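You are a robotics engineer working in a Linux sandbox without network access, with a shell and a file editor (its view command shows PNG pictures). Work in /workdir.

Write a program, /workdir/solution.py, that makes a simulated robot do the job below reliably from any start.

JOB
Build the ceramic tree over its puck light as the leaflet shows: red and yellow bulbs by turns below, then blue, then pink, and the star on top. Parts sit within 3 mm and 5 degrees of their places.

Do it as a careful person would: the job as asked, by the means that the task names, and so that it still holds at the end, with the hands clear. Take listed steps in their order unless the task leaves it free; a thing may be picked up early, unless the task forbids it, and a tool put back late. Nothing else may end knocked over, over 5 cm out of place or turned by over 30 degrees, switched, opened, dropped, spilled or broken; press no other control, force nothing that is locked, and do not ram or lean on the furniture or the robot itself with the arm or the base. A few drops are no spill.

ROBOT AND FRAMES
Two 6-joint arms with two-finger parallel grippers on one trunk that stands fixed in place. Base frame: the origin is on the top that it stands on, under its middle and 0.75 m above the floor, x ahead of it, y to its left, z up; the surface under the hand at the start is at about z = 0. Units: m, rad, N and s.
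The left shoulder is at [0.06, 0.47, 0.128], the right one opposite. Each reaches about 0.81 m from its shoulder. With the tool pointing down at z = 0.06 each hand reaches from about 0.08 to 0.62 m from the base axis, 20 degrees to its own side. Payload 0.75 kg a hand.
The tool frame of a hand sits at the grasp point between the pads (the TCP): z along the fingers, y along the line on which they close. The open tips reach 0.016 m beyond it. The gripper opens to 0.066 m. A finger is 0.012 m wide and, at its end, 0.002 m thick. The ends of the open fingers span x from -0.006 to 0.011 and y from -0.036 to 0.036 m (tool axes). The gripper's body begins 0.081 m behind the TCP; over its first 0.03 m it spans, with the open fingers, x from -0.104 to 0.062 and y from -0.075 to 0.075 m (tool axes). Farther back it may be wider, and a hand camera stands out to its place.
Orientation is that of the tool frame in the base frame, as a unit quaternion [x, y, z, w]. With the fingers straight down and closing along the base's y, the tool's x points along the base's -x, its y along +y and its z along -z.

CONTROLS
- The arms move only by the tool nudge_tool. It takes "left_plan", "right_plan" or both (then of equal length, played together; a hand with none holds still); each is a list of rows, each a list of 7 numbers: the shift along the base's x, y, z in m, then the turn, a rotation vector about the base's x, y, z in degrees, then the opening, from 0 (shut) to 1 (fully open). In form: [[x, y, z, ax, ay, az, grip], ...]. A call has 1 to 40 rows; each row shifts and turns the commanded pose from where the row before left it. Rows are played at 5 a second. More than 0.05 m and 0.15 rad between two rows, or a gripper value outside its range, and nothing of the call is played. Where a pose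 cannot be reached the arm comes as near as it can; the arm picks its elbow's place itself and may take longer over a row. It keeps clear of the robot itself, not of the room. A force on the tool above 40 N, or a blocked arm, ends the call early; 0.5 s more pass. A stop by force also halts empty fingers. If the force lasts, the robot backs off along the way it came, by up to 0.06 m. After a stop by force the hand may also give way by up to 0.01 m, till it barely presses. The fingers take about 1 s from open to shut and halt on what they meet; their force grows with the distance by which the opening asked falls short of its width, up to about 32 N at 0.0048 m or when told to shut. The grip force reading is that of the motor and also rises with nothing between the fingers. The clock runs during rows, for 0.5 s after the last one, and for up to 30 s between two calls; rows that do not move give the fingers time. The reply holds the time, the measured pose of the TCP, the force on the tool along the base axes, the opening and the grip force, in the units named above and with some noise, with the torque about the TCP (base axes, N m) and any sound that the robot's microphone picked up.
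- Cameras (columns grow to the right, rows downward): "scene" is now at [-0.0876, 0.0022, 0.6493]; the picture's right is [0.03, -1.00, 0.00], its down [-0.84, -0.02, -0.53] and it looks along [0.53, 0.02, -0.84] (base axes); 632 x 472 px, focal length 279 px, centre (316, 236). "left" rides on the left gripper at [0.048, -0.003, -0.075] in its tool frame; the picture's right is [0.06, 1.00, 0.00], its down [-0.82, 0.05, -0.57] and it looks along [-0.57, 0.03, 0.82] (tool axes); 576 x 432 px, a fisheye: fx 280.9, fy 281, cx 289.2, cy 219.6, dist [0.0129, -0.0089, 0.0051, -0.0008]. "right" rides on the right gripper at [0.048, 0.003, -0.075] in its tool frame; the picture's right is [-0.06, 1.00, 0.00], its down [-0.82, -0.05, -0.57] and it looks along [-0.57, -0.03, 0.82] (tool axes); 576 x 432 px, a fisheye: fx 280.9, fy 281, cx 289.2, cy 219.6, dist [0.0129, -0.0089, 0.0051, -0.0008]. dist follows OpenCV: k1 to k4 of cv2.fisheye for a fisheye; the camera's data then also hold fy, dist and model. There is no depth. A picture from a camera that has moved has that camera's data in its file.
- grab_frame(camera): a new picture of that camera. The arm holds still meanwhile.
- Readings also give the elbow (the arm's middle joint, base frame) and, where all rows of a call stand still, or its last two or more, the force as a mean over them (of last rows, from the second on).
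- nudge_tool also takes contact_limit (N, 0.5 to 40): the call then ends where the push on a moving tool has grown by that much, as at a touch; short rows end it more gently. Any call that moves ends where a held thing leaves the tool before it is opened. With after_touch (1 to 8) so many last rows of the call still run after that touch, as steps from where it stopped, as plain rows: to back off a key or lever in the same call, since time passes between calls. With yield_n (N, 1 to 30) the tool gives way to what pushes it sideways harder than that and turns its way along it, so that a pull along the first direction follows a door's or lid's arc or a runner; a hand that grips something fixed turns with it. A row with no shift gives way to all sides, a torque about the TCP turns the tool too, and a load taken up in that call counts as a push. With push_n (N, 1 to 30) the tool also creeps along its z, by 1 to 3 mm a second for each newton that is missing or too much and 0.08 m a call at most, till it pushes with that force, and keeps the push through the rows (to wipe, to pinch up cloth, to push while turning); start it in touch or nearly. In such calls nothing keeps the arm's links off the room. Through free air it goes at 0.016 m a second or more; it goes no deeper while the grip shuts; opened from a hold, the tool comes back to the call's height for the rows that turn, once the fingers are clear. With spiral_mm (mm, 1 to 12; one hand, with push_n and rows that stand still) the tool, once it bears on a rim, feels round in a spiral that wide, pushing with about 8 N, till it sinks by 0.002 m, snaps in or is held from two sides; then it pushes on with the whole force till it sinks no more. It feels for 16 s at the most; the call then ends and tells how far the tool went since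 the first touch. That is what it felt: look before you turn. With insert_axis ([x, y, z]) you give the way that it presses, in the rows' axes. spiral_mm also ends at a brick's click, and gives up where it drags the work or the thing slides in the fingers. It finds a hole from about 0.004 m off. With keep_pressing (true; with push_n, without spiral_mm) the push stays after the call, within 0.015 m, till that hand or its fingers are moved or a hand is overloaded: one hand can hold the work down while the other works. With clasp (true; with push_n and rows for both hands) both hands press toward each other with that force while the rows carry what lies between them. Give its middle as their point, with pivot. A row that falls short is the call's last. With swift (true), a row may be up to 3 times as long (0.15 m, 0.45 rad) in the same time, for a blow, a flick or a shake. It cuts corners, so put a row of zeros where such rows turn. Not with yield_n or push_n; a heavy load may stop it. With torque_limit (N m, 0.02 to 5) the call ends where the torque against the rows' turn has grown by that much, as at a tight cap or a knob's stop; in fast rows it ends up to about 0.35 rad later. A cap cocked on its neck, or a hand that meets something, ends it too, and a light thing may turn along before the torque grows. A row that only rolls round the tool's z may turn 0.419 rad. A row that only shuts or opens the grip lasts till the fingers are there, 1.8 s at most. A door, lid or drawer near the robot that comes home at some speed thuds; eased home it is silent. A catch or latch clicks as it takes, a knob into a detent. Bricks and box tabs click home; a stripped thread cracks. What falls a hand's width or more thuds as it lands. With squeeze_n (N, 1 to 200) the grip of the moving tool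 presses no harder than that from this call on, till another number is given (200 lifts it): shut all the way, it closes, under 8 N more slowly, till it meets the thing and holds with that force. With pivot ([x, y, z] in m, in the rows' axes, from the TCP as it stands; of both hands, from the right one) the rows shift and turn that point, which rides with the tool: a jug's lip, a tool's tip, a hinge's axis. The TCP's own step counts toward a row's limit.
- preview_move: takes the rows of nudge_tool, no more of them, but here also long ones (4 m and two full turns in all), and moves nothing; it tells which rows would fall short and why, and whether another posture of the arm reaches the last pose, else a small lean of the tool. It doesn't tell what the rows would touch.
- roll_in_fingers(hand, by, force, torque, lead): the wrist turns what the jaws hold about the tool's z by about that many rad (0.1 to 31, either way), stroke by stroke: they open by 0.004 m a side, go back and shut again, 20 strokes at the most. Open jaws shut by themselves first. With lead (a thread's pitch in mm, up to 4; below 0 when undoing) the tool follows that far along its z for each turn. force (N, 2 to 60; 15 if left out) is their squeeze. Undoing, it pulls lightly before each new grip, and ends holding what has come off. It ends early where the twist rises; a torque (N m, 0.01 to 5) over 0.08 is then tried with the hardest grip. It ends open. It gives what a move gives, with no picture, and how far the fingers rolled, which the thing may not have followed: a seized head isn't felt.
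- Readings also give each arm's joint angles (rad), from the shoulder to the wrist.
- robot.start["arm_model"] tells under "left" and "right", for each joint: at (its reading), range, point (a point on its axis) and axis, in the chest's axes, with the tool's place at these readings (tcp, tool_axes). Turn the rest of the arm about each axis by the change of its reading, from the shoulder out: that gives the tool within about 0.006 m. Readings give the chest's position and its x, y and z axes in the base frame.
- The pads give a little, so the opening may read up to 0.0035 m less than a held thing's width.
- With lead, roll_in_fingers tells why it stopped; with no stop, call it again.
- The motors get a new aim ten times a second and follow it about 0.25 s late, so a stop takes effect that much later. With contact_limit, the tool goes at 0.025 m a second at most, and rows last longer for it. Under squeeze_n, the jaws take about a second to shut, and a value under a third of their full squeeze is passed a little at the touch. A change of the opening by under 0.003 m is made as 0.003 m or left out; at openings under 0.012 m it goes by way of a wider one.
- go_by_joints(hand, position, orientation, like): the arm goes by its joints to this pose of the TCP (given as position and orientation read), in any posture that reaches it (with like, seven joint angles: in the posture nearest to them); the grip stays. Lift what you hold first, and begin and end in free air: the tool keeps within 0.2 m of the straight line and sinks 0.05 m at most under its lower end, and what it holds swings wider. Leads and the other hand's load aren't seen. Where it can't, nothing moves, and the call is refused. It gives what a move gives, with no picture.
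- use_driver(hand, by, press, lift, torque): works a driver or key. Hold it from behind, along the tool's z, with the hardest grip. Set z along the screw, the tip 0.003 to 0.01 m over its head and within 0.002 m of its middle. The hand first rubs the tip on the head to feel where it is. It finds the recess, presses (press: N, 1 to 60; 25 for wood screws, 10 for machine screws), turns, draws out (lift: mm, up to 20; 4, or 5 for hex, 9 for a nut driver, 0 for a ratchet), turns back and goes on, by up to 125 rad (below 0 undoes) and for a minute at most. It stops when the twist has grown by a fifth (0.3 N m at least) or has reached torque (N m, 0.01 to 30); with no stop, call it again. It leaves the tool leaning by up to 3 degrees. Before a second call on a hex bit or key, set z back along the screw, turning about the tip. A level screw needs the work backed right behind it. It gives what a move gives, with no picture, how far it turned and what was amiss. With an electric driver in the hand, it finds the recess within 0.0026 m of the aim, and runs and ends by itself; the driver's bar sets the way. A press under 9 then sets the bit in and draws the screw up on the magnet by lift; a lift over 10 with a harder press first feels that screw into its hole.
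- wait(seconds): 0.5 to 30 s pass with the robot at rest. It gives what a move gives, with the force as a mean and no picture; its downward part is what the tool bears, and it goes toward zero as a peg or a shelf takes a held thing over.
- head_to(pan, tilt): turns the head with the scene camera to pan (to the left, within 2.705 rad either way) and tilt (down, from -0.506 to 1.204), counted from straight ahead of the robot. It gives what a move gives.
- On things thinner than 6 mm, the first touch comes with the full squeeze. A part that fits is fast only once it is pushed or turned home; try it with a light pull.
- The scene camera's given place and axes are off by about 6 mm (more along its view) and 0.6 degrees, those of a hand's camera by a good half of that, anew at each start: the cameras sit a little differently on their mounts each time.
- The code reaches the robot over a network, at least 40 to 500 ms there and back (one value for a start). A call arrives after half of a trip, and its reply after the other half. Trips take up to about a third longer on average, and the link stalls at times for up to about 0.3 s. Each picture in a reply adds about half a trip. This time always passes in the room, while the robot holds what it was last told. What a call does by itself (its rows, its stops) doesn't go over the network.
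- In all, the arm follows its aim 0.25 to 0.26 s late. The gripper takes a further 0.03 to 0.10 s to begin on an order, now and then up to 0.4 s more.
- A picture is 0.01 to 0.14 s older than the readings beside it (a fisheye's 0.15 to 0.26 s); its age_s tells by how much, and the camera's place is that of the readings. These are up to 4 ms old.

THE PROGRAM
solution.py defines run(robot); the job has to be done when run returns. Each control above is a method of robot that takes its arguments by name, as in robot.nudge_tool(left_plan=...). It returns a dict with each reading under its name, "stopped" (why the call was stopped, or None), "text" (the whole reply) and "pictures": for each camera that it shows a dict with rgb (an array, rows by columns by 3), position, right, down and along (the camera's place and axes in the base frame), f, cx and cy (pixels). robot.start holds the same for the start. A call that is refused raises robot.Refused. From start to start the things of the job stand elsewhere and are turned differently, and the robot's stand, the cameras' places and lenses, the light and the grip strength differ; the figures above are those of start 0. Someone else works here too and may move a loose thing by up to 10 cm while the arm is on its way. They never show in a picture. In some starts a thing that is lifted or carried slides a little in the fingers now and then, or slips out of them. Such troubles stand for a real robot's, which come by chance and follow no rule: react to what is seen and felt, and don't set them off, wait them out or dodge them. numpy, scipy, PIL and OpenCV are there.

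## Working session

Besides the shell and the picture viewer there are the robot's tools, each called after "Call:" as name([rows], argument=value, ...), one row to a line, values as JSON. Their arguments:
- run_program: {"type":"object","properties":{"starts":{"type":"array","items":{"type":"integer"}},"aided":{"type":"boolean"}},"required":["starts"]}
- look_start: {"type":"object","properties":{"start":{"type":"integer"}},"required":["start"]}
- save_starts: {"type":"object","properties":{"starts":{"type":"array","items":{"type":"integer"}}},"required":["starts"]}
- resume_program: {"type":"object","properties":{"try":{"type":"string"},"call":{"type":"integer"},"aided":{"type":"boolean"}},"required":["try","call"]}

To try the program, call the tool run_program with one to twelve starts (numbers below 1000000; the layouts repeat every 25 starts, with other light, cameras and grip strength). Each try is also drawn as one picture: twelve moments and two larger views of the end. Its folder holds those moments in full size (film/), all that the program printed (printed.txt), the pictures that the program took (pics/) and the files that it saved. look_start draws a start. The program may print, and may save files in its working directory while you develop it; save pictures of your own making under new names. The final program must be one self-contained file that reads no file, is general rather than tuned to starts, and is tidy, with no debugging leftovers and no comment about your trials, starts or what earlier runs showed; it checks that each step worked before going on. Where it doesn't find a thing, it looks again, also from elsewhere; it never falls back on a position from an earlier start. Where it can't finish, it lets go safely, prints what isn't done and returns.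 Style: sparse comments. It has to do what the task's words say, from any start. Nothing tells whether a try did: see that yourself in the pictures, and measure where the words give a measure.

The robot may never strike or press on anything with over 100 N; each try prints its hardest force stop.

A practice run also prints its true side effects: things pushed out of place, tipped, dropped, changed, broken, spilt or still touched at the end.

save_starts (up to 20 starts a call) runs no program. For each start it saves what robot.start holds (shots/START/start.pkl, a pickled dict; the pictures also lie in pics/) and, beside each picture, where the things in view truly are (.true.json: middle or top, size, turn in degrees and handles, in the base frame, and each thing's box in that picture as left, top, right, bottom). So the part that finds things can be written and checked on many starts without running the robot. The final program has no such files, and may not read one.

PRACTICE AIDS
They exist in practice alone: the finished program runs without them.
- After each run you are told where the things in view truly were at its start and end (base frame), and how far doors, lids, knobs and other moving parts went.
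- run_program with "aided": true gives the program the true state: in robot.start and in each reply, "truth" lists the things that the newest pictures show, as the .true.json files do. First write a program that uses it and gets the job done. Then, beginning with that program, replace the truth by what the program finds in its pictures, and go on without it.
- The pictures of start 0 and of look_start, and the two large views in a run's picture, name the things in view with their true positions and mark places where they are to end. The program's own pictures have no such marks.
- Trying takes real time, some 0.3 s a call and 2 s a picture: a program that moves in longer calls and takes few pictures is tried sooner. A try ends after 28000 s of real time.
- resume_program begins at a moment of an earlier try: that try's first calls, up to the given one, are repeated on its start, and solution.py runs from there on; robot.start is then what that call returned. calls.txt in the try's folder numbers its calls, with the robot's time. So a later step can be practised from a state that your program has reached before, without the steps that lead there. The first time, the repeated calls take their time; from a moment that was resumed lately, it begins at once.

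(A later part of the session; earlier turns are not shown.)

View /workdir/runs/035_start50/film.png

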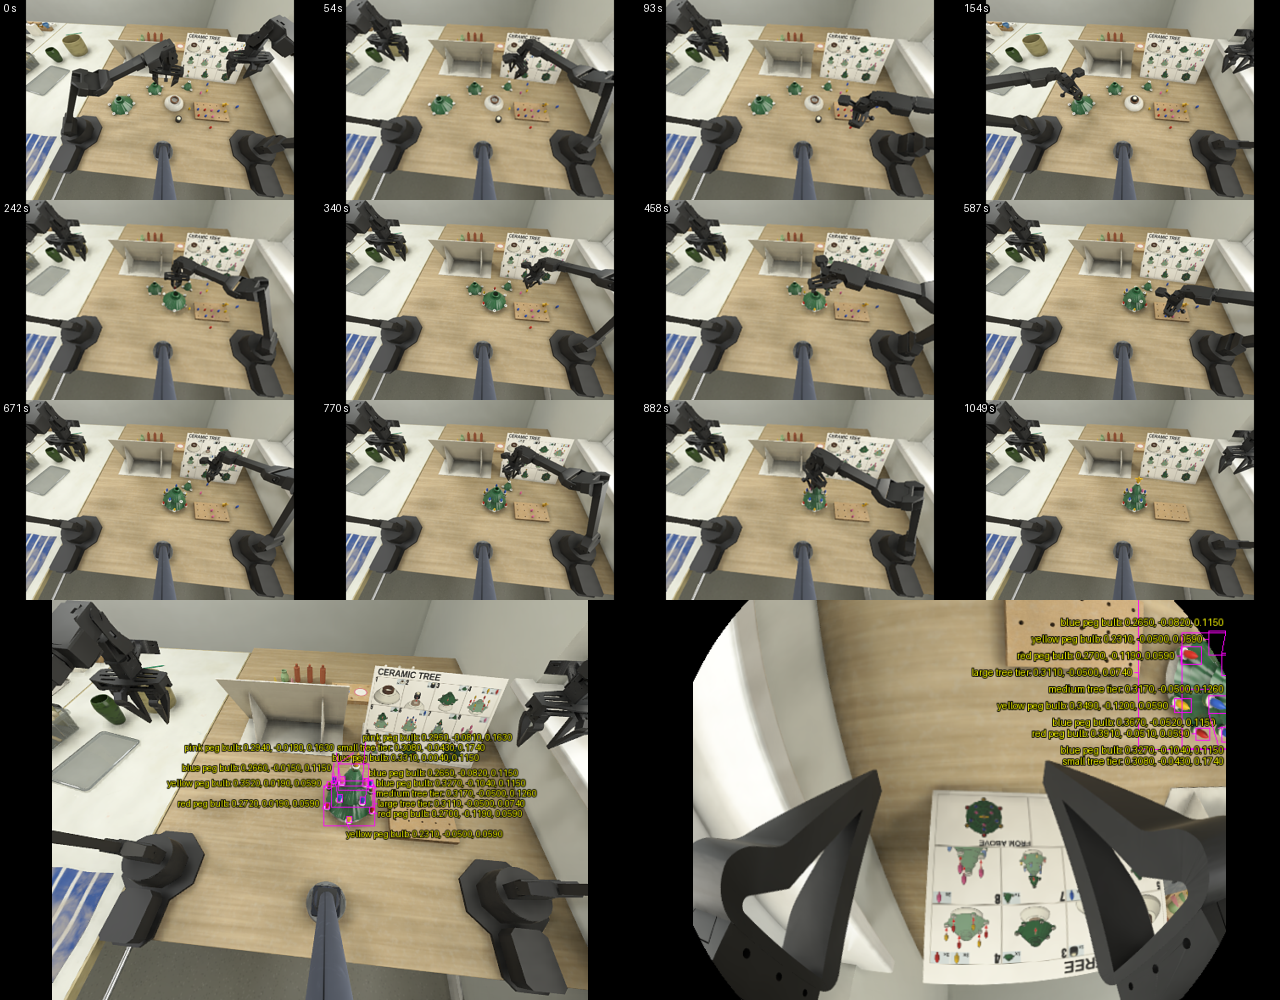

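```bash
cd /workdir; ls; wc -l src/*.py; cat build.sh mk.sh; cat dev/full.py
```

```text
build.sh
dev
mk.sh
mont.py
pics
runs
shots
solution.py
src
src_016
src_020
src_026
start0
truth.py
v
zoom.py
   294 src/a_core.py
   135 src/b_calib.py
   244 src/c_arm.py
   169 src/d_holes.py
   214 src/d_parts.py
   258 src/e_scene.py
    71 src/f_room.py
   365 src/g_bench.py
   284 src/h_job.py
   302 src/i_tree.py
  2336 total
#!/bin/sh
cd /workdir && cat src/*.py > dev/sol.py && python3 -c "import ast;ast.parse(open('/workdir/dev/sol.py').read())"
#!/bin/sh
# mk.sh file... : solution.py = sources + dev hooks + the given files
cd /workdir && ./build.sh && cat dev/sol.py dev/hooks.py "$@" > solution.py && python3 -c "import ast;ast.parse(open('/workdir/solution.py').read())"

wrap_log(Job, 'seated', lambda s, a, r, p: (a[1].name, a[1].socket[1], r))
_sink = Builder.sink
def sink(self, arm, T):
    r = _sink(self, arm, T); log('  SINK', arm.thing.name, r, md(difference(arm.T, T))); return r
_insert = Builder.insert
def insert(self, arm, T):
    r = _insert(self, arm, T); log('  SINK', arm.thing.name, r, md(difference(arm.T, T)))
    if not r: print('miss', arm.thing.name, arm.reply['time'])
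    return r
Builder.sink, Builder.insert = sink, insert
_mc = measure_coloured
def measure_coloured(view, thing, T, *a):
    q, U = _mc(view, thing, T, *a)
    if sys._getframe(1).f_code.co_name in ('seated', 'sight'): log('   fit', thing.name, round(q, 2), md(difference(U, T)))
    return q, U
_attempt = Job.attempt
def attempt(self, step):
    def logged():
        name = getattr(step, 'func', step).__name__; log('STEP', name, [getattr(a, 'name', getattr(a, 'side', a)) for a in getattr(step, 'args', ())], self.right.reply['time'])
        try: r = step()
        except Trouble as t: log('TROUBLE', t); print(name, max(self.right.reply['time'], self.left.reply['time']), end=' '); raise
        if not r: print('redo', name, self.right.reply['time']); log('REDO')
        return r
    _attempt(self, logged)
Job.attempt = attempt
_init, _run = Job.__init__, run
def init(self, robot):
    global JOB
    _init(self, robot); JOB = self
Job.__init__ = init
def run(robot):
    try: _run(Spy(robot))
    except Exception: print(traceback.format_exc()[-600:])
    dump(dict(calib=JOB.calibration.x, things=[(t.name, t.where, t.sure, t.T) for t in JOB.things]))
```

```bash
cd /workdir; cat src/a_core.py src/b_calib.py src/c_arm.py
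```

```text
"""Builds the ceramic tree: puck light, three tiers, fourteen bulbs and the star.

Each arm calibrates its joint offsets and camera mount on the holes of the tiers and the rack.
Poses named in this file are true poses in the base frame (4 x 4); only Arm deals in readings.
"""
import itertools
import re
from contextlib import suppress
from functools import cached_property, partial

import cv2
import numpy as np
from scipy import ndimage
from scipy.spatial.transform import Rotation

cv2.setNumThreads(1)

MM = 0.001
DEG = np.pi / 180
UP = np.array([0.0, 0.0, 1.0])
FULL_OPENING = 0.066
TIP = 0.016
WOOD = np.array([200, 172, 130], np.float32)


class Trouble(Exception):
    """A step went wrong and may be tried again."""


class OutOfReach(Trouble):
    """A move was not made."""


class GiveUp(Exception):
    """The job cannot be finished."""


# ---------------------------------------------------------------- geometry

def rot(v):
    return cv2.Rodrigues(np.asarray(v, float))[0]


def rotvec(R):
    return Rotation.from_matrix(R).as_rotvec()


def frame(p=(0, 0, 0), R=None):
    T = np.eye(4)
    T[:3, 3] = p
    if R is not None:
        T[:3, :3] = R
    return T


def inv(T):
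    return frame(-T[:3, :3].T @ T[:3, 3], T[:3, :3].T)


def apply(T, X):
    return np.asarray(X) @ T[:3, :3].T + T[:3, 3]


def shifted(T, d):
    return frame(T[:3, 3] + d, T[:3, :3])


def nudged(T, x):
    """T shifted by x[:3] and turned about its own origin by x[3:]."""
    return frame(T[:3, 3] + x[:3], rot(x[3:]) @ T[:3, :3])


def difference(A, B):
    return np.r_[A[:3, 3] - B[:3, 3], rotvec(A[:3, :3] @ B[:3, :3].T)]


def upright(p, yaw=0.0):
    return frame(p, rot([0, 0, yaw]))


def tool_pose(p, yaw, pitch=0.0):
    """Fingers down, the camera looking toward yaw; pitch swings the fingers that way too."""
    return frame(p, rot([0, 0, yaw]) @ rot([0, -pitch, 0]) @ np.diag([-1.0, 1.0, -1.0]))


def yaw_of(T):
    return np.arctan2(T[1, 0] - T[0, 1], T[0, 0] + T[1, 1])


def tilt_of(T):
    return np.arccos(np.clip(T[2, 2], -1, 1))


def wrap(a, period=2 * np.pi):
    return (a + period / 2) % period - period / 2


def norm(v):
    return np.linalg.norm(v, axis=-1)


def unit(v):
    return v / (norm(v)[..., None] + 1e-12)


def heading(a):
    return np.stack([np.cos(a), np.sin(a), 0 * a], -1)


def circle(r, z, n):
    return r * heading(np.arange(n) * 2 * np.pi / n) + z * UP


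def derivative(f, x, f0, step=1e-6):
    return np.stack([(f(x + d) - f0) / step for d in step * np.eye(len(x))], -1)


class Chain:
    """Kinematics of one arm."""
    JOINTS = [0, 1, 3, 4, 5, 6]

    def __init__(self, model, chest):
        self.zero = np.array(model['at'])[self.JOINTS]
        self.range = np.array(model['range'])[self.JOINTS]
        self.points = np.array(model['point'])[self.JOINTS] + chest
        self.axes = unit(np.array(model['axis'])[self.JOINTS])
        axes = Rotation.from_matrix(np.array(model['tool_axes']).T).as_matrix()
        self.tool = frame(np.array(model['tcp']) + chest, axes)
        self.shoulder = self.points[1]

    def solve(self, q):
        """The tool's pose, its Jacobian and the joints' places."""
        R, t = np.eye(3), np.zeros(3)
        axes, points = np.empty((6, 3)), np.empty((6, 3))
        for i in range(6):
            axes[i], points[i] = R @ self.axes[i], R @ self.points[i] + t
            R = R @ rot(self.axes[i] * (q[i] - self.zero[i]))
            t = points[i] - R @ self.points[i]
        T = frame(t, R) @ self.tool
        return T, np.vstack([np.cross(axes, T[:3, 3] - points).T, axes.T]), points

    def pose(self, q):
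        return self.solve(q)[0]

    def joints(self, T, q):
        """Joint angles near q that give the pose T, or None."""
        for _ in range(25):
            now, J, _ = self.solve(q)
            e = np.r_[T[:3, 3] - now[:3, 3], cv2.Rodrigues(T[:3, :3] @ now[:3, :3].T)[0].ravel()]
            if np.abs(e).max() < 2e-5:
                return q
            d = np.linalg.solve(J.T @ J + 1e-6 * np.eye(6), J.T @ e)
            q = q + d * min(1.0, 0.4 / np.abs(d).max())
        return None

    def posture(self, T, stretch):
        """The elbow-up joint angles for the pose T, or None."""
        upper, fore = norm(self.points[2] - self.shoulder), norm(self.points[4] - self.points[2])
        reach = T[:3, 3] - norm(self.tool[:3, 3] - self.points[4]) * T[:3, 2] - self.shoulder
        span = norm(reach)
        if not 0.09 < span < stretch * (upper + fore) or norm(reach[:2]) < 0.07:
            return None
        bend = np.arccos(span / (upper + fore))
        q = np.array([np.sign(self.axes[0, 2]) * np.arctan2(reach[1], reach[0]),
                      np.pi / 2 - np.arctan2(reach[2], norm(reach[:2])) - bend, 2 * bend, 0, 0, 0])
        for joint, column in ((4, 2), (3, 2), (5, 0)):
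            now, J, _ = self.solve(q)
            axis, a, b = J[3:, joint], now[:3, column], T[:3, column]
            if joint == 4:
                q[4] = np.arccos(np.clip(J[3:, 3] @ b * np.sign(J[3:, 3] @ a), -1, 1))
            else:
                q[joint] = np.arctan2(np.cross(a, b) @ axis, a @ b - (a @ axis) * (b @ axis))
        return self.joints(T, q)

    def margin(self, q):
        return min((q - self.range[:, 0]).min(), (self.range[:, 1] - q).min())


# ---------------------------------------------------------------- pictures

class View:
    """A picture with the pose of its camera."""

    def __init__(self, picture, T=None):
        self.rgb = picture['rgb']
        self.focal = np.array([picture['f'], picture.get('fy', picture['f'])])
        self.centre = np.array([picture['cx'], picture['cy']])
        self.dist = np.array(picture['dist']) if picture.get('model') == 'fisheye' else None
        axes = np.array([picture['right'], picture['down'], picture['along']]).T
        self.T = frame(picture['position'], Rotation.from_matrix(axes).as_matrix()) if T is None else T

    @property
    def eye(self):
        return self.T[:3, 3]

    @cached_property
    def colours(self):
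        """The picture, balanced so that the table top has the colour WOOD."""
        h, w = self.rgb.shape[:2]
        uv = np.mgrid[4:w:8, 4:h:8].reshape(2, -1).T
        X, c = self.on_level(uv, 0.0), self.rgb[uv[:, 1], uv[:, 0]].astype(np.float32)
        a, b = chroma(c)
        wood = (np.abs(X[:, 0] - 0.25) < 0.3) & (np.abs(X[:, 1]) < 0.55) & (np.hypot(a, b) < 0.17) & (c[:, 1] > 60)
        return self.rgb * (WOOD / np.median(c[wood], axis=0) if wood.sum() > 40 else np.float32(1))

    @cached_property
    def masks(self):
        return colour_masks(self.colours)

    def steepness(self, p):
        return unit(self.eye - p)[..., 2]

    def _stretch(self, angle):
        a = angle * angle
        k = self.dist
        return 1 + a * (k[0] + a * (k[1] + a * (k[2] + a * k[3])))

    def project(self, X, T=None):
        T = self.T if T is None else T
        d = (np.asarray(X) - T[:3, 3]) @ T[:3, :3]
        if self.dist is None:
            return self.centre + self.focal * d[..., :2] / np.maximum(d[..., 2:], 1e-3)
        r = np.hypot(d[..., 0], d[..., 1]) + 1e-12
        angle = np.minimum(np.arctan2(r, d[..., 2]), 1.6)
        return self.centre + self.focal * d[..., :2] * (angle * self._stretch(angle) / r)[..., None]

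    def rays(self, uv):
        m = (np.asarray(uv, float) - self.centre) / self.focal
        if self.dist is None:
            d = unit(np.concatenate([m, np.ones_like(m[..., :1])], -1))
        else:
            r = norm(m)[..., None] + 1e-12
            angle = r / self._stretch(r / self._stretch(r))
            d = np.concatenate([m / r * np.sin(angle), np.cos(angle)], -1)
        return d @ self.T[:3, :3].T

    def on_level(self, uv, z):
        d = self.rays(uv)
        return self.eye + d * (z - self.eye[2]) / np.minimum(d[..., 2:], -1e-3)

    def inside(self, uv, border=3):
        h, w = self.rgb.shape[:2]
        ok = (uv[..., 0] > border) & (uv[..., 0] < w - 1 - border)
        ok &= (uv[..., 1] > border) & (uv[..., 1] < h - 1 - border)
        return ok if self.dist is None else ok & (norm(uv - self.centre) < 1.02 * self.focal[0] - border)

    def flatten(self, image, T, half, step):
        """The image as seen on the xy plane of T (rows along x), and where that is in view."""
        g = np.arange(-half, half + step / 2, step)
        X = np.stack([*np.meshgrid(g, g, indexing='ij'), np.zeros((len(g), len(g)))], -1)
        uv = self.project(apply(T, X)).astype(np.float32)
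        return cv2.remap(image, uv[..., 0], uv[..., 1], cv2.INTER_LINEAR), self.inside(uv), X


def chroma(colours):
    """How much redder and how much bluer than wood."""
    c = np.log(colours + 8) - np.log(WOOD + 8)
    return c[..., 0] - c[..., 1], c[..., 2] - c[..., 1]


def sample(image, uv):
    at = [uv[..., 1].ravel(), uv[..., 0].ravel()]
    return ndimage.map_coordinates(image, at, order=1, mode='nearest').reshape(uv.shape[:-1])


def find_edges(image, uv, normals, reach):
    """Offset and strength of the steepest rise along each normal."""
    t = np.arange(-reach - 2, reach + 2.01, 0.5)
    v = sample(image, uv[:, None] + normals[:, None] * t[:, None])
    rise, t = v[:, 4:] - v[:, :-4], t[2:-2]
    k, rows = rise[:, 2:-2].argmax(1) + 2, np.arange(len(uv))
    near = np.stack([rise[rows, k + j] for j in range(-2, 3)], 1)
    w = np.clip(near - 0.3 * near[:, 2:3], 0, None) + 1e-9
    return t[k] + 0.5 * (w @ np.arange(-2, 3)) / w.sum(1), near[:, 2]


def fit_outline(image, outline, x, sigma, reaches, least, mean=None):
    """Moves the parameters x until outline(x), pixels with normals, lies on rising edges.

    Returns them with their information matrix and the share of the outline that was found.
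    """
    start, prior = x.copy() if mean is None else mean, np.diag(np.asarray(sigma, float) ** -2)
    for reach in reaches:
        uv, normals = outline(x)
        offset, strength = find_edges(image, uv, normals, reach)
        J = np.einsum('nij,ni->nj', derivative(lambda y: outline(y)[0], x, uv), normals)
        step = np.zeros(len(x))
        for scale in (reach, reach / 2, reach / 4, reach / 5):
            w = (strength > least) / (1 + ((offset - J @ step) / scale) ** 2)
            H = J.T @ (J * w[:, None]) + prior
            step = np.linalg.solve(H, J.T @ (w * offset) + prior @ (start - x))
        x = x + step
    return x, H, np.mean((strength > least) & (np.abs(offset - J @ step) < 0.8))


# ---------------------------------------------------------------- calibration

# Straight edges of a fingertip in the tool frame, y counted from half the opening.
FINGER_EDGES = np.array([[[14.85, 15.99, -16.3], [9.49, 3.96, 10.9]],
                         [[4.08, -0.02, 16.0], [-0.02, -0.03, 16.0]],
                         [[-2.25, 0.20, 13.6], [-12.28, 2.98, -14.0]]]) * MM


def locate_camera(picture, nominal, opening):
    """The hand camera's true place in the tool frame, as a change of the nominal one."""
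    view = View(picture)
    grey = np.minimum(view.rgb.mean(2, dtype=np.float32), 200)
    points, along = [], []
    for side in (1, -1):
        for (a, b), n in zip((FINGER_EDGES + [0, opening / 2, 0]) * [1, side, 1], (14, 6, 14)):
            points.append(np.linspace(a, b, n))
            along.append(np.tile(side * (b - a), (n, 1)))
    points, along = np.vstack(points), np.vstack(along)

    def outline(x):
        T = nudged(nominal, x)
        uv = view.project(points, T)
        d = unit(view.project(points + along * MM, T) - uv)
        return uv, np.c_[-d[:, 1], d[:, 0]]

    sight = unit(TIP * UP - nominal[:3, 3])
    shifts = np.mgrid[-39:40:3, -39:40:3].reshape(2, -1).T
    dark, best = np.minimum(grey, 130), (-np.inf, None)
    for nearer in np.arange(-14, 15, 2) * MM:
        uv, normals = outline(np.r_[sight * nearer, 0, 0, 0])
        uv = uv + shifts[:, None]
        score = (sample(dark, uv + 3 * normals) - sample(dark, uv - 3 * normals)).mean(1)
        if score.max() > best[0]:
            aside = nominal[:3, :2] @ (shifts[score.argmax()] / view.focal) * (0.1 - nearer)
            best = score.max(), np.r_[sight * nearer - aside, 0, 0, 0]
    x, H, share = fit_outline(grey, outline, best[1], [6 * MM] * 3 + [0.25 * DEG] * 3, (8, 5, 3, 3), 15)
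    return (x, H) if share > 0.7 else None


class Body:
    """A thing with holes; its pose is estimated together with the calibration."""

    def __init__(self, calibration, T, sigma):
        self.calibration, self.origin = calibration, T
        self.index = calibration.extend(sigma)

    @property
    def T(self):
        return nudged(self.origin, self.calibration.x[self.index])


class Calibration:
    """Least squares over every sighting: joint offsets, camera mounts and the poses of bodies."""
    JOINT_SIGMA = np.array([1.2, 0.6, 0.8, 3.0, 2.5, 1.2]) * DEG
    MOUNT_SIGMA = np.array([4 * MM] * 3 + [0.25 * DEG] * 3)
    POSE_NOISE = np.array([0.25 * MM] * 3 + [0.07 * DEG] * 3)
    PIXEL_NOISE = 0.25

    def __init__(self):
        self.x, self.sigma = np.zeros(0), np.zeros(0)
        self.priors, self.sightings = [], []
        self.covariance = np.zeros((0, 0))

    def extend(self, sigma):
        n = len(self.x)
        self.x, self.sigma = np.r_[self.x, np.zeros(len(sigma))], np.r_[self.sigma, sigma]
        grown = np.diag(self.sigma ** 2)
        grown[:n, :n] = self.covariance
        self.covariance = grown
        return np.arange(n, len(self.x))

    def _linearise(self, s):
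        arm, view, x = s['arm'], s['view'], self.x
        tool, J, _ = arm.chain.solve(s['q'] + x[arm.index[:6]])
        camera = tool @ nudged(arm.nominal_mount, x[arm.index[6:]])
        X = np.vstack([apply(body.T, points) for body, points in s['parts']])
        uv = view.project(X, camera)
        by_point = derivative(lambda d: view.project(X + d, camera), np.zeros(3), uv)

        def by_motion(about, rows=slice(None)):
            turn = np.cross((X[rows] - about)[:, None], by_point[rows])
            return np.concatenate([by_point[rows], turn], -1).reshape(-1, 6)

        by_camera = -by_motion(camera[:3, 3])
        blocks = [-by_motion(tool[:3, 3]) @ J, by_camera @ np.kron(np.eye(2), tool[:3, :3])]
        first = 0
        for body, points in s['parts']:
            block = np.zeros((uv.size, 6))
            block[2 * first:2 * (first + len(points))] = by_motion(body.T[:3, 3], slice(first, first + len(points)))
            blocks.append(block)
            first += len(points)
        noise = (by_camera * self.POSE_NOISE ** 2) @ by_camera.T + self.PIXEL_NOISE ** 2 * np.eye(uv.size)
        whiten = np.linalg.inv(np.linalg.cholesky(noise))
        s['index'] = np.concatenate([arm.index] + [body.index for body, _ in s['parts']])
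        s['J'], s['r'] = whiten @ np.hstack(blocks), whiten @ (s['uv'] - uv).ravel()
        s['at'] = x[s['index']].copy()

    def _solve(self):
        for _ in range(8):
            H = np.diag(self.sigma ** -2)
            b, cost = -H @ self.x, np.sum((self.x / self.sigma) ** 2)
            for index, mean, information in self.priors:
                H[np.ix_(index, index)] += information
                b[index] += information @ (mean - self.x[index])
            for s in self.sightings:
                if 'at' not in s or np.abs(self.x[s['index']] - s['at']).max() > 0.002:
                    self._linearise(s)
                r = s['r'] - s['J'] @ (self.x[s['index']] - s['at'])
                H[np.ix_(s['index'], s['index'])] += s['J'].T @ s['J']
                b[s['index']] += s['J'].T @ r
                cost += r @ r
            self.covariance = np.linalg.inv(H)
            step = self.covariance @ b
            self.x = self.x + step
            if np.abs(step).max() < 0.001:
                break
        return cost - b @ step

    def add_prior(self, index, mean, information):
        self.priors.append((index, mean, information))
        self._solve()

    def add(self, arm, view, parts, uv):
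        """Takes in the holes seen in a picture, unless they contradict what is known."""
        before, x, covariance = self._solve(), self.x.copy(), self.covariance
        lens = View.__new__(View)
        lens.focal, lens.centre, lens.dist = view.focal, view.centre, view.dist
        self.sightings.append(dict(arm=arm, view=lens, q=view.q, parts=parts, uv=uv))
        if self._solve() - before < 40 + 4 * uv.size:
            return True
        self.sightings.pop()
        self.x, self.covariance = x, covariance
        return False


# ---------------------------------------------------------------- arm

class Lag:
    """A Kalman filter for how far the joints come to rest from their aim.

    Its state: a shift and turn of the robot's own aim, each joint's friction, the sag, a local rest, and the load.
    """
    SIGMA = np.array([2, 2, 4, 15, 6, 5, 0.8, 3, 1.5, 1, 1, 1, 10, 8, 50, 50, 1.5, 5, 3.5, 1.5, 3, 2.5, 0]) * MM
    SCATTER = np.array([1.5, 2.0, 2.0, 2.2, 2.2, 2.2]) * MM

    def __init__(self, chain):
        self.chain = chain
        self.x = np.r_[1.5, 0, -7, 0, 15, 0, 2.7, 18, 6, 2.8, 3, 3.3, 45, 19, 100, 30, np.zeros(7)] * MM
        self.P = np.diag(self.SIGMA ** 2)

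    @property
    def friction(self):
        return self.x[6:12]

    def terms(self, q, way):
        T, J, joints = self.chain.solve(q)
        back = np.linalg.solve(J.T @ J + 1e-5 * np.eye(6), J.T)
        levers = np.cross(J[3:].T, apply(T, [-0.01, 0, -0.1]) - joints)[:, 2]
        return np.hstack([back[:, :3], back[:, 3:] @ T[:3, :3], np.diag(way), np.diag(levers)[:, 1:5], np.eye(6),
                          (J[2] * [0, 1, 0.3, 1, 2, 0])[:, None]])

    def lead(self, q, way):
        return self.terms(q, way) @ self.x

    def doubt(self, shift, turn):
        self.P[:6, :6] += np.diag(np.repeat([shift, turn], 3) ** 2)

    def bear(self, weight):
        if weight or self.x[-1]:
            self.doubt(0.002, 0.003)
        self.P[-1], self.P[:, -1] = 0, 0
        self.x[-1], self.P[-1, -1] = weight, (0.4 * weight) ** 2

    def wander(self, travel):
        keep = np.r_[np.ones(16), np.full(6, np.exp(-0.02 - travel / 0.6)), 1]
        self.x, self.P = self.x * keep, self.P * np.outer(keep, keep) + np.diag(self.SIGMA ** 2 * (1 - keep ** 2))

    def learn(self, q, way, error):
        moved = way != 0
        H = self.terms(q, way)[moved]
        surprise = error[moved] - H @ self.x
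        if moved.any() and np.abs(surprise).max() > 0.03:
            self.doubt(0.005, 0.01)
        gain = self.P @ H.T @ np.linalg.inv(H @ self.P @ H.T + np.diag(self.SCATTER[moved] ** 2))
        self.x, self.P = self.x + gain @ surprise, self.P - gain @ H @ self.P


class Arm:
    """One arm, moved in true poses. It leads each joint by the lag that friction and weight cause."""

    def __init__(self, robot, side, calibration):
        self.robot, self.side, self.calibration = robot, side, calibration
        start = robot.start
        self.chain = Chain(start['arm_model'][side], np.array(start['chest position'], float))
        self.index = calibration.extend(np.r_[Calibration.JOINT_SIGMA, Calibration.MOUNT_SIGMA])
        self.read(start)
        self.nominal_mount = inv(self.chain.pose(self.q)) @ View(start['pictures'][side]).T
        self.opening = min(self.width, FULL_OPENING)
        self.thing, self.held, self.refused, self.verdicts = None, None, [], {}
        self.aim, self.lag = self.q, Lag(self.chain)

    def read(self, reply):
        q = np.array(reply[self.side + '_joint angles'])[Chain.JOINTS]
        T, J, _ = self.chain.solve(q)
        miss = np.array(reply[self.side + '_position']) - T[:3, 3]
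        self.q = q + J[:3].T @ np.linalg.solve(J[:3] @ J[:3].T + 0.03 * np.eye(3), miss)
        self.width = reply[self.side + '_gripper_width']
        self.force = np.array(reply[self.side + '_wrist_force'])
        self.reply = reply

    @property
    def offsets(self):
        return self.calibration.x[self.index[:6]]

    @property
    def mount(self):
        return nudged(self.nominal_mount, self.calibration.x[self.index[6:]])

    @property
    def T(self):
        return self.chain.pose(self.q + self.offsets)

    @property
    def place(self):
        return self.T[:3, 3]

    @property
    def load(self):
        return np.zeros((0, 3)) if self.thing is None else apply(self.held, self.thing.points)

    def azimuth(self, p):
        return np.arctan2(*(p - self.chain.shoulder)[1::-1])

    def raised(self, T, height):
        """T lifted by a height. Close to the shoulder it is drawn back along the fingers, if that leads outward."""
        out, back = (T[:3, 3] - self.chain.shoulder)[:2], -T[:3, 2]
        way = back if norm(out) < 0.135 and back[:2] @ out > 0 and back[2] > 0.6 else UP
        return shifted(T, way * height / way[2])

    def joints_for(self, T, margin=0.08):
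        """Joint readings for a true pose, or None."""
        q = self.chain.posture(T, 1 - margin / 6)
        if q is None:
            return None
        q = q - self.offsets
        return q if self.chain.margin(q) > margin and abs(q[3]) < 2.4 and q[4] > 0.2 + 2 * margin else None

    def path(self, poses, stride=0.032, start=None):
        """Joint readings along straight lines through true poses."""
        q = self.q if start is None else start
        path = []
        for T in poses:
            goal = self.joints_for(T, 0.02)
            if goal is None:
                raise OutOfReach('a pose is out of reach of the %s arm' % self.side)
            a, b = q + self.offsets, goal + self.offsets
            first = self.chain.pose(a)
            between = [self.chain.pose(a + (b - a) * s) for s in np.linspace(0, 1, 5)]
            turn = sum(norm(difference(A, B)[3:]) for A, B in zip(between, between[1:]))
            n = int(np.ceil(max(norm(T[:3, 3] - first[:3, 3]) / stride, turn / 0.125, 1e-3)))
            for s in np.arange(1, n) / n:
                guess = a + (b - a) * s
                line = frame(first[:3, 3] * (1 - s) + T[:3, 3] * s, self.chain.pose(guess)[:3, :3])
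                exact = self.chain.joints(line, guess)
                path.append((guess if exact is None or self.chain.margin(exact) < 0.05 else exact) - self.offsets)
            path += [goal, goal]
            q = goal
        return path[:-1]

    def aims(self, path):
        """The joints' aims along a path, and the way that each joint goes last."""
        aims, last, way = [], self.q, np.zeros(6)
        for q in path:
            way = np.where(np.abs(q - last) > 4e-4, np.sign(q - last), way)
            aims.append(q + self.lag.lead(q, way))
            last = q
        return aims, way

    def rows(self, aims, split=True):
        """A stretched elbow bends in short rows, since the hand dips when the shoulder cannot keep up with it."""
        rows = []
        for last, q in zip([self.aim] + aims, aims):
            d = difference(self.chain.pose(q), self.chain.pose(last))
            bend = (0.05 + 0.15 * max(last[2] - 0.7, 0)) / (1 + 50 * (self.thing.sag if self.thing else 0))
            n = int(np.ceil(max(norm(d[:3]) / 0.049, norm(d[3:]) / 0.148, (q - last)[2] / bend, 1e-3))) if split else 1
            rows += [[*(d[:3] / n).tolist(), *np.degrees(d[3:] / n).tolist(), float(self.opening / FULL_OPENING)]] * n
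        return rows

    def near(self, p, margin=0.0):
        """Whether a point is near to the arm's shoulder or to the trunk."""
        return min(norm((p - self.chain.shoulder)[:2]), norm(p[:2]) + 0.05) < 0.21 + margin

    def near_body(self, q):
        T, _, joints = self.chain.solve(q)
        return self.near(T[:3, 3]) or self.near(joints[4])

    def allows(self, path, skip=0):
        """Whether the robot's guard against touching itself lets the arm follow a path, its first poses aside."""
        if not any(self.near_body(q) for q in path[skip:]):
            return True
        aims = self.aims(path)[0][::-1 - len(path) // 40][::-1]
        text = self.robot.preview_move(**{self.side + '_plan': self.rows(aims, False)})['text']
        short = re.search(r'short: row (\d+, )*(\d+)', text)
        return not short or int(short.group(2)) <= skip

    def reaches(self, T):
        """Whether the arm may come down to a pose, and a little nearer to the body than that."""
        key = T.tobytes()
        if key not in self.verdicts:
            nearest = min((self.chain.shoulder, np.zeros(3)), key=lambda p: norm((p - T[:3, 3])[:2]))
            T = shifted(T, 0.0015 * unit((nearest - T[:3, 3]) * [1, 1, 0]))
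            path = [self.joints_for(self.raised(T, z), 0.02) for z in (0.16, 0.08, 0.04, 0.02, 0)]
            path = [q for q in path if q is not None]
            approach = [self.q + (path[0] - self.q) * s for s in (0.25, 0.5, 0.75) if path]
            self.verdicts[key] = len(path) > 1 and self.allows(approach + path, len(path) + 1)
        return self.verdicts[key]

    def follow(self, path, opening=None, rest=1, free=True, **options):
        """Plays joint readings. Unless free, the tool may touch, and nothing is learnt of the lag."""
        if path:
            self.lag.wander(np.abs(path[-1] - self.q)[1:5].max())
            if not self.allows(path):
                self.refused.append(self.chain.pose(path[-1] + self.offsets))
                raise OutOfReach('the %s arm would come too near the body' % self.side)
        self.opening, self.verdicts = min(self.opening if opening is None else opening, FULL_OPENING), {}
        aims, way = self.aims(path)
        # A joint creeps on for as long as its aim leads it, so the last row takes the lead back.
        easy = aims[-1] - 0.8 * way * self.lag.friction if aims else self.aim
        rows = self.rows(aims + (aims[-1:] or [easy]) * rest + [easy])
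        for i in range(0, len(rows), 40):
            self.read(self.robot.nudge_tool(**{self.side + '_plan': rows[i:i + 40]}, **options))
            if self.reply['stopped']:
                self.aim, self.lag.x[:6] = self.q, 0
                self.lag.doubt(0.003, 0.005)
                raise Trouble('the %s arm was stopped: %s' % (self.side, self.reply['stopped']))
        self.aim = easy
        if aims and free:
            self.check_arrival(path[-1])
            self.lag.learn(self.q, way, aims[-1] - self.q)

    def check_arrival(self, goal):
        if norm(difference(self.chain.pose(self.q), self.chain.pose(goal)) * [1, 1, 0.6, 0.2, 0.2, 0.2]) < 0.018:
            return
        if norm(self.force) < 8:
            # Nothing holds the arm back, so the robot has changed its own aim.
            self.aim = self.q + self.lag.lead(self.q, np.zeros(6))
            self.lag.doubt(0.005, 0.01)
        raise Trouble('the %s arm did not arrive' % self.side)

    def move(self, *poses, stride=0.032, **options):
        self.follow(self.path(poses, stride), **options)

    def grip(self, opening, rest=0, **options):
        self.follow([], opening, rest, **options)

    def hold(self, thing, held=None):
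        self.thing, self.held = thing, held
        self.lag.bear(thing.sag if thing else 0.0)

    def look(self):
        """A picture from the hand. An arm that is stretched far takes a while to come to rest."""
        for _ in range(4 if self.q[2] < 0.85 else 0):
            place = self.place
            self.read(self.robot.wait(seconds=0.5))
            if norm(self.place - place) < 0.0008:
                break
        return HandView(self.robot.grab_frame(camera=self.side)['pictures'][self.side], self)


class HandView(View):
    def __init__(self, picture, arm):
        super().__init__(picture)
        self.arm, self.q, self.width = arm, arm.q, arm.width
        self.refresh()

    def refresh(self):
        self.tool = self.arm.chain.pose(self.q + self.arm.offsets)
        self.T = self.tool @ self.arm.mount
```

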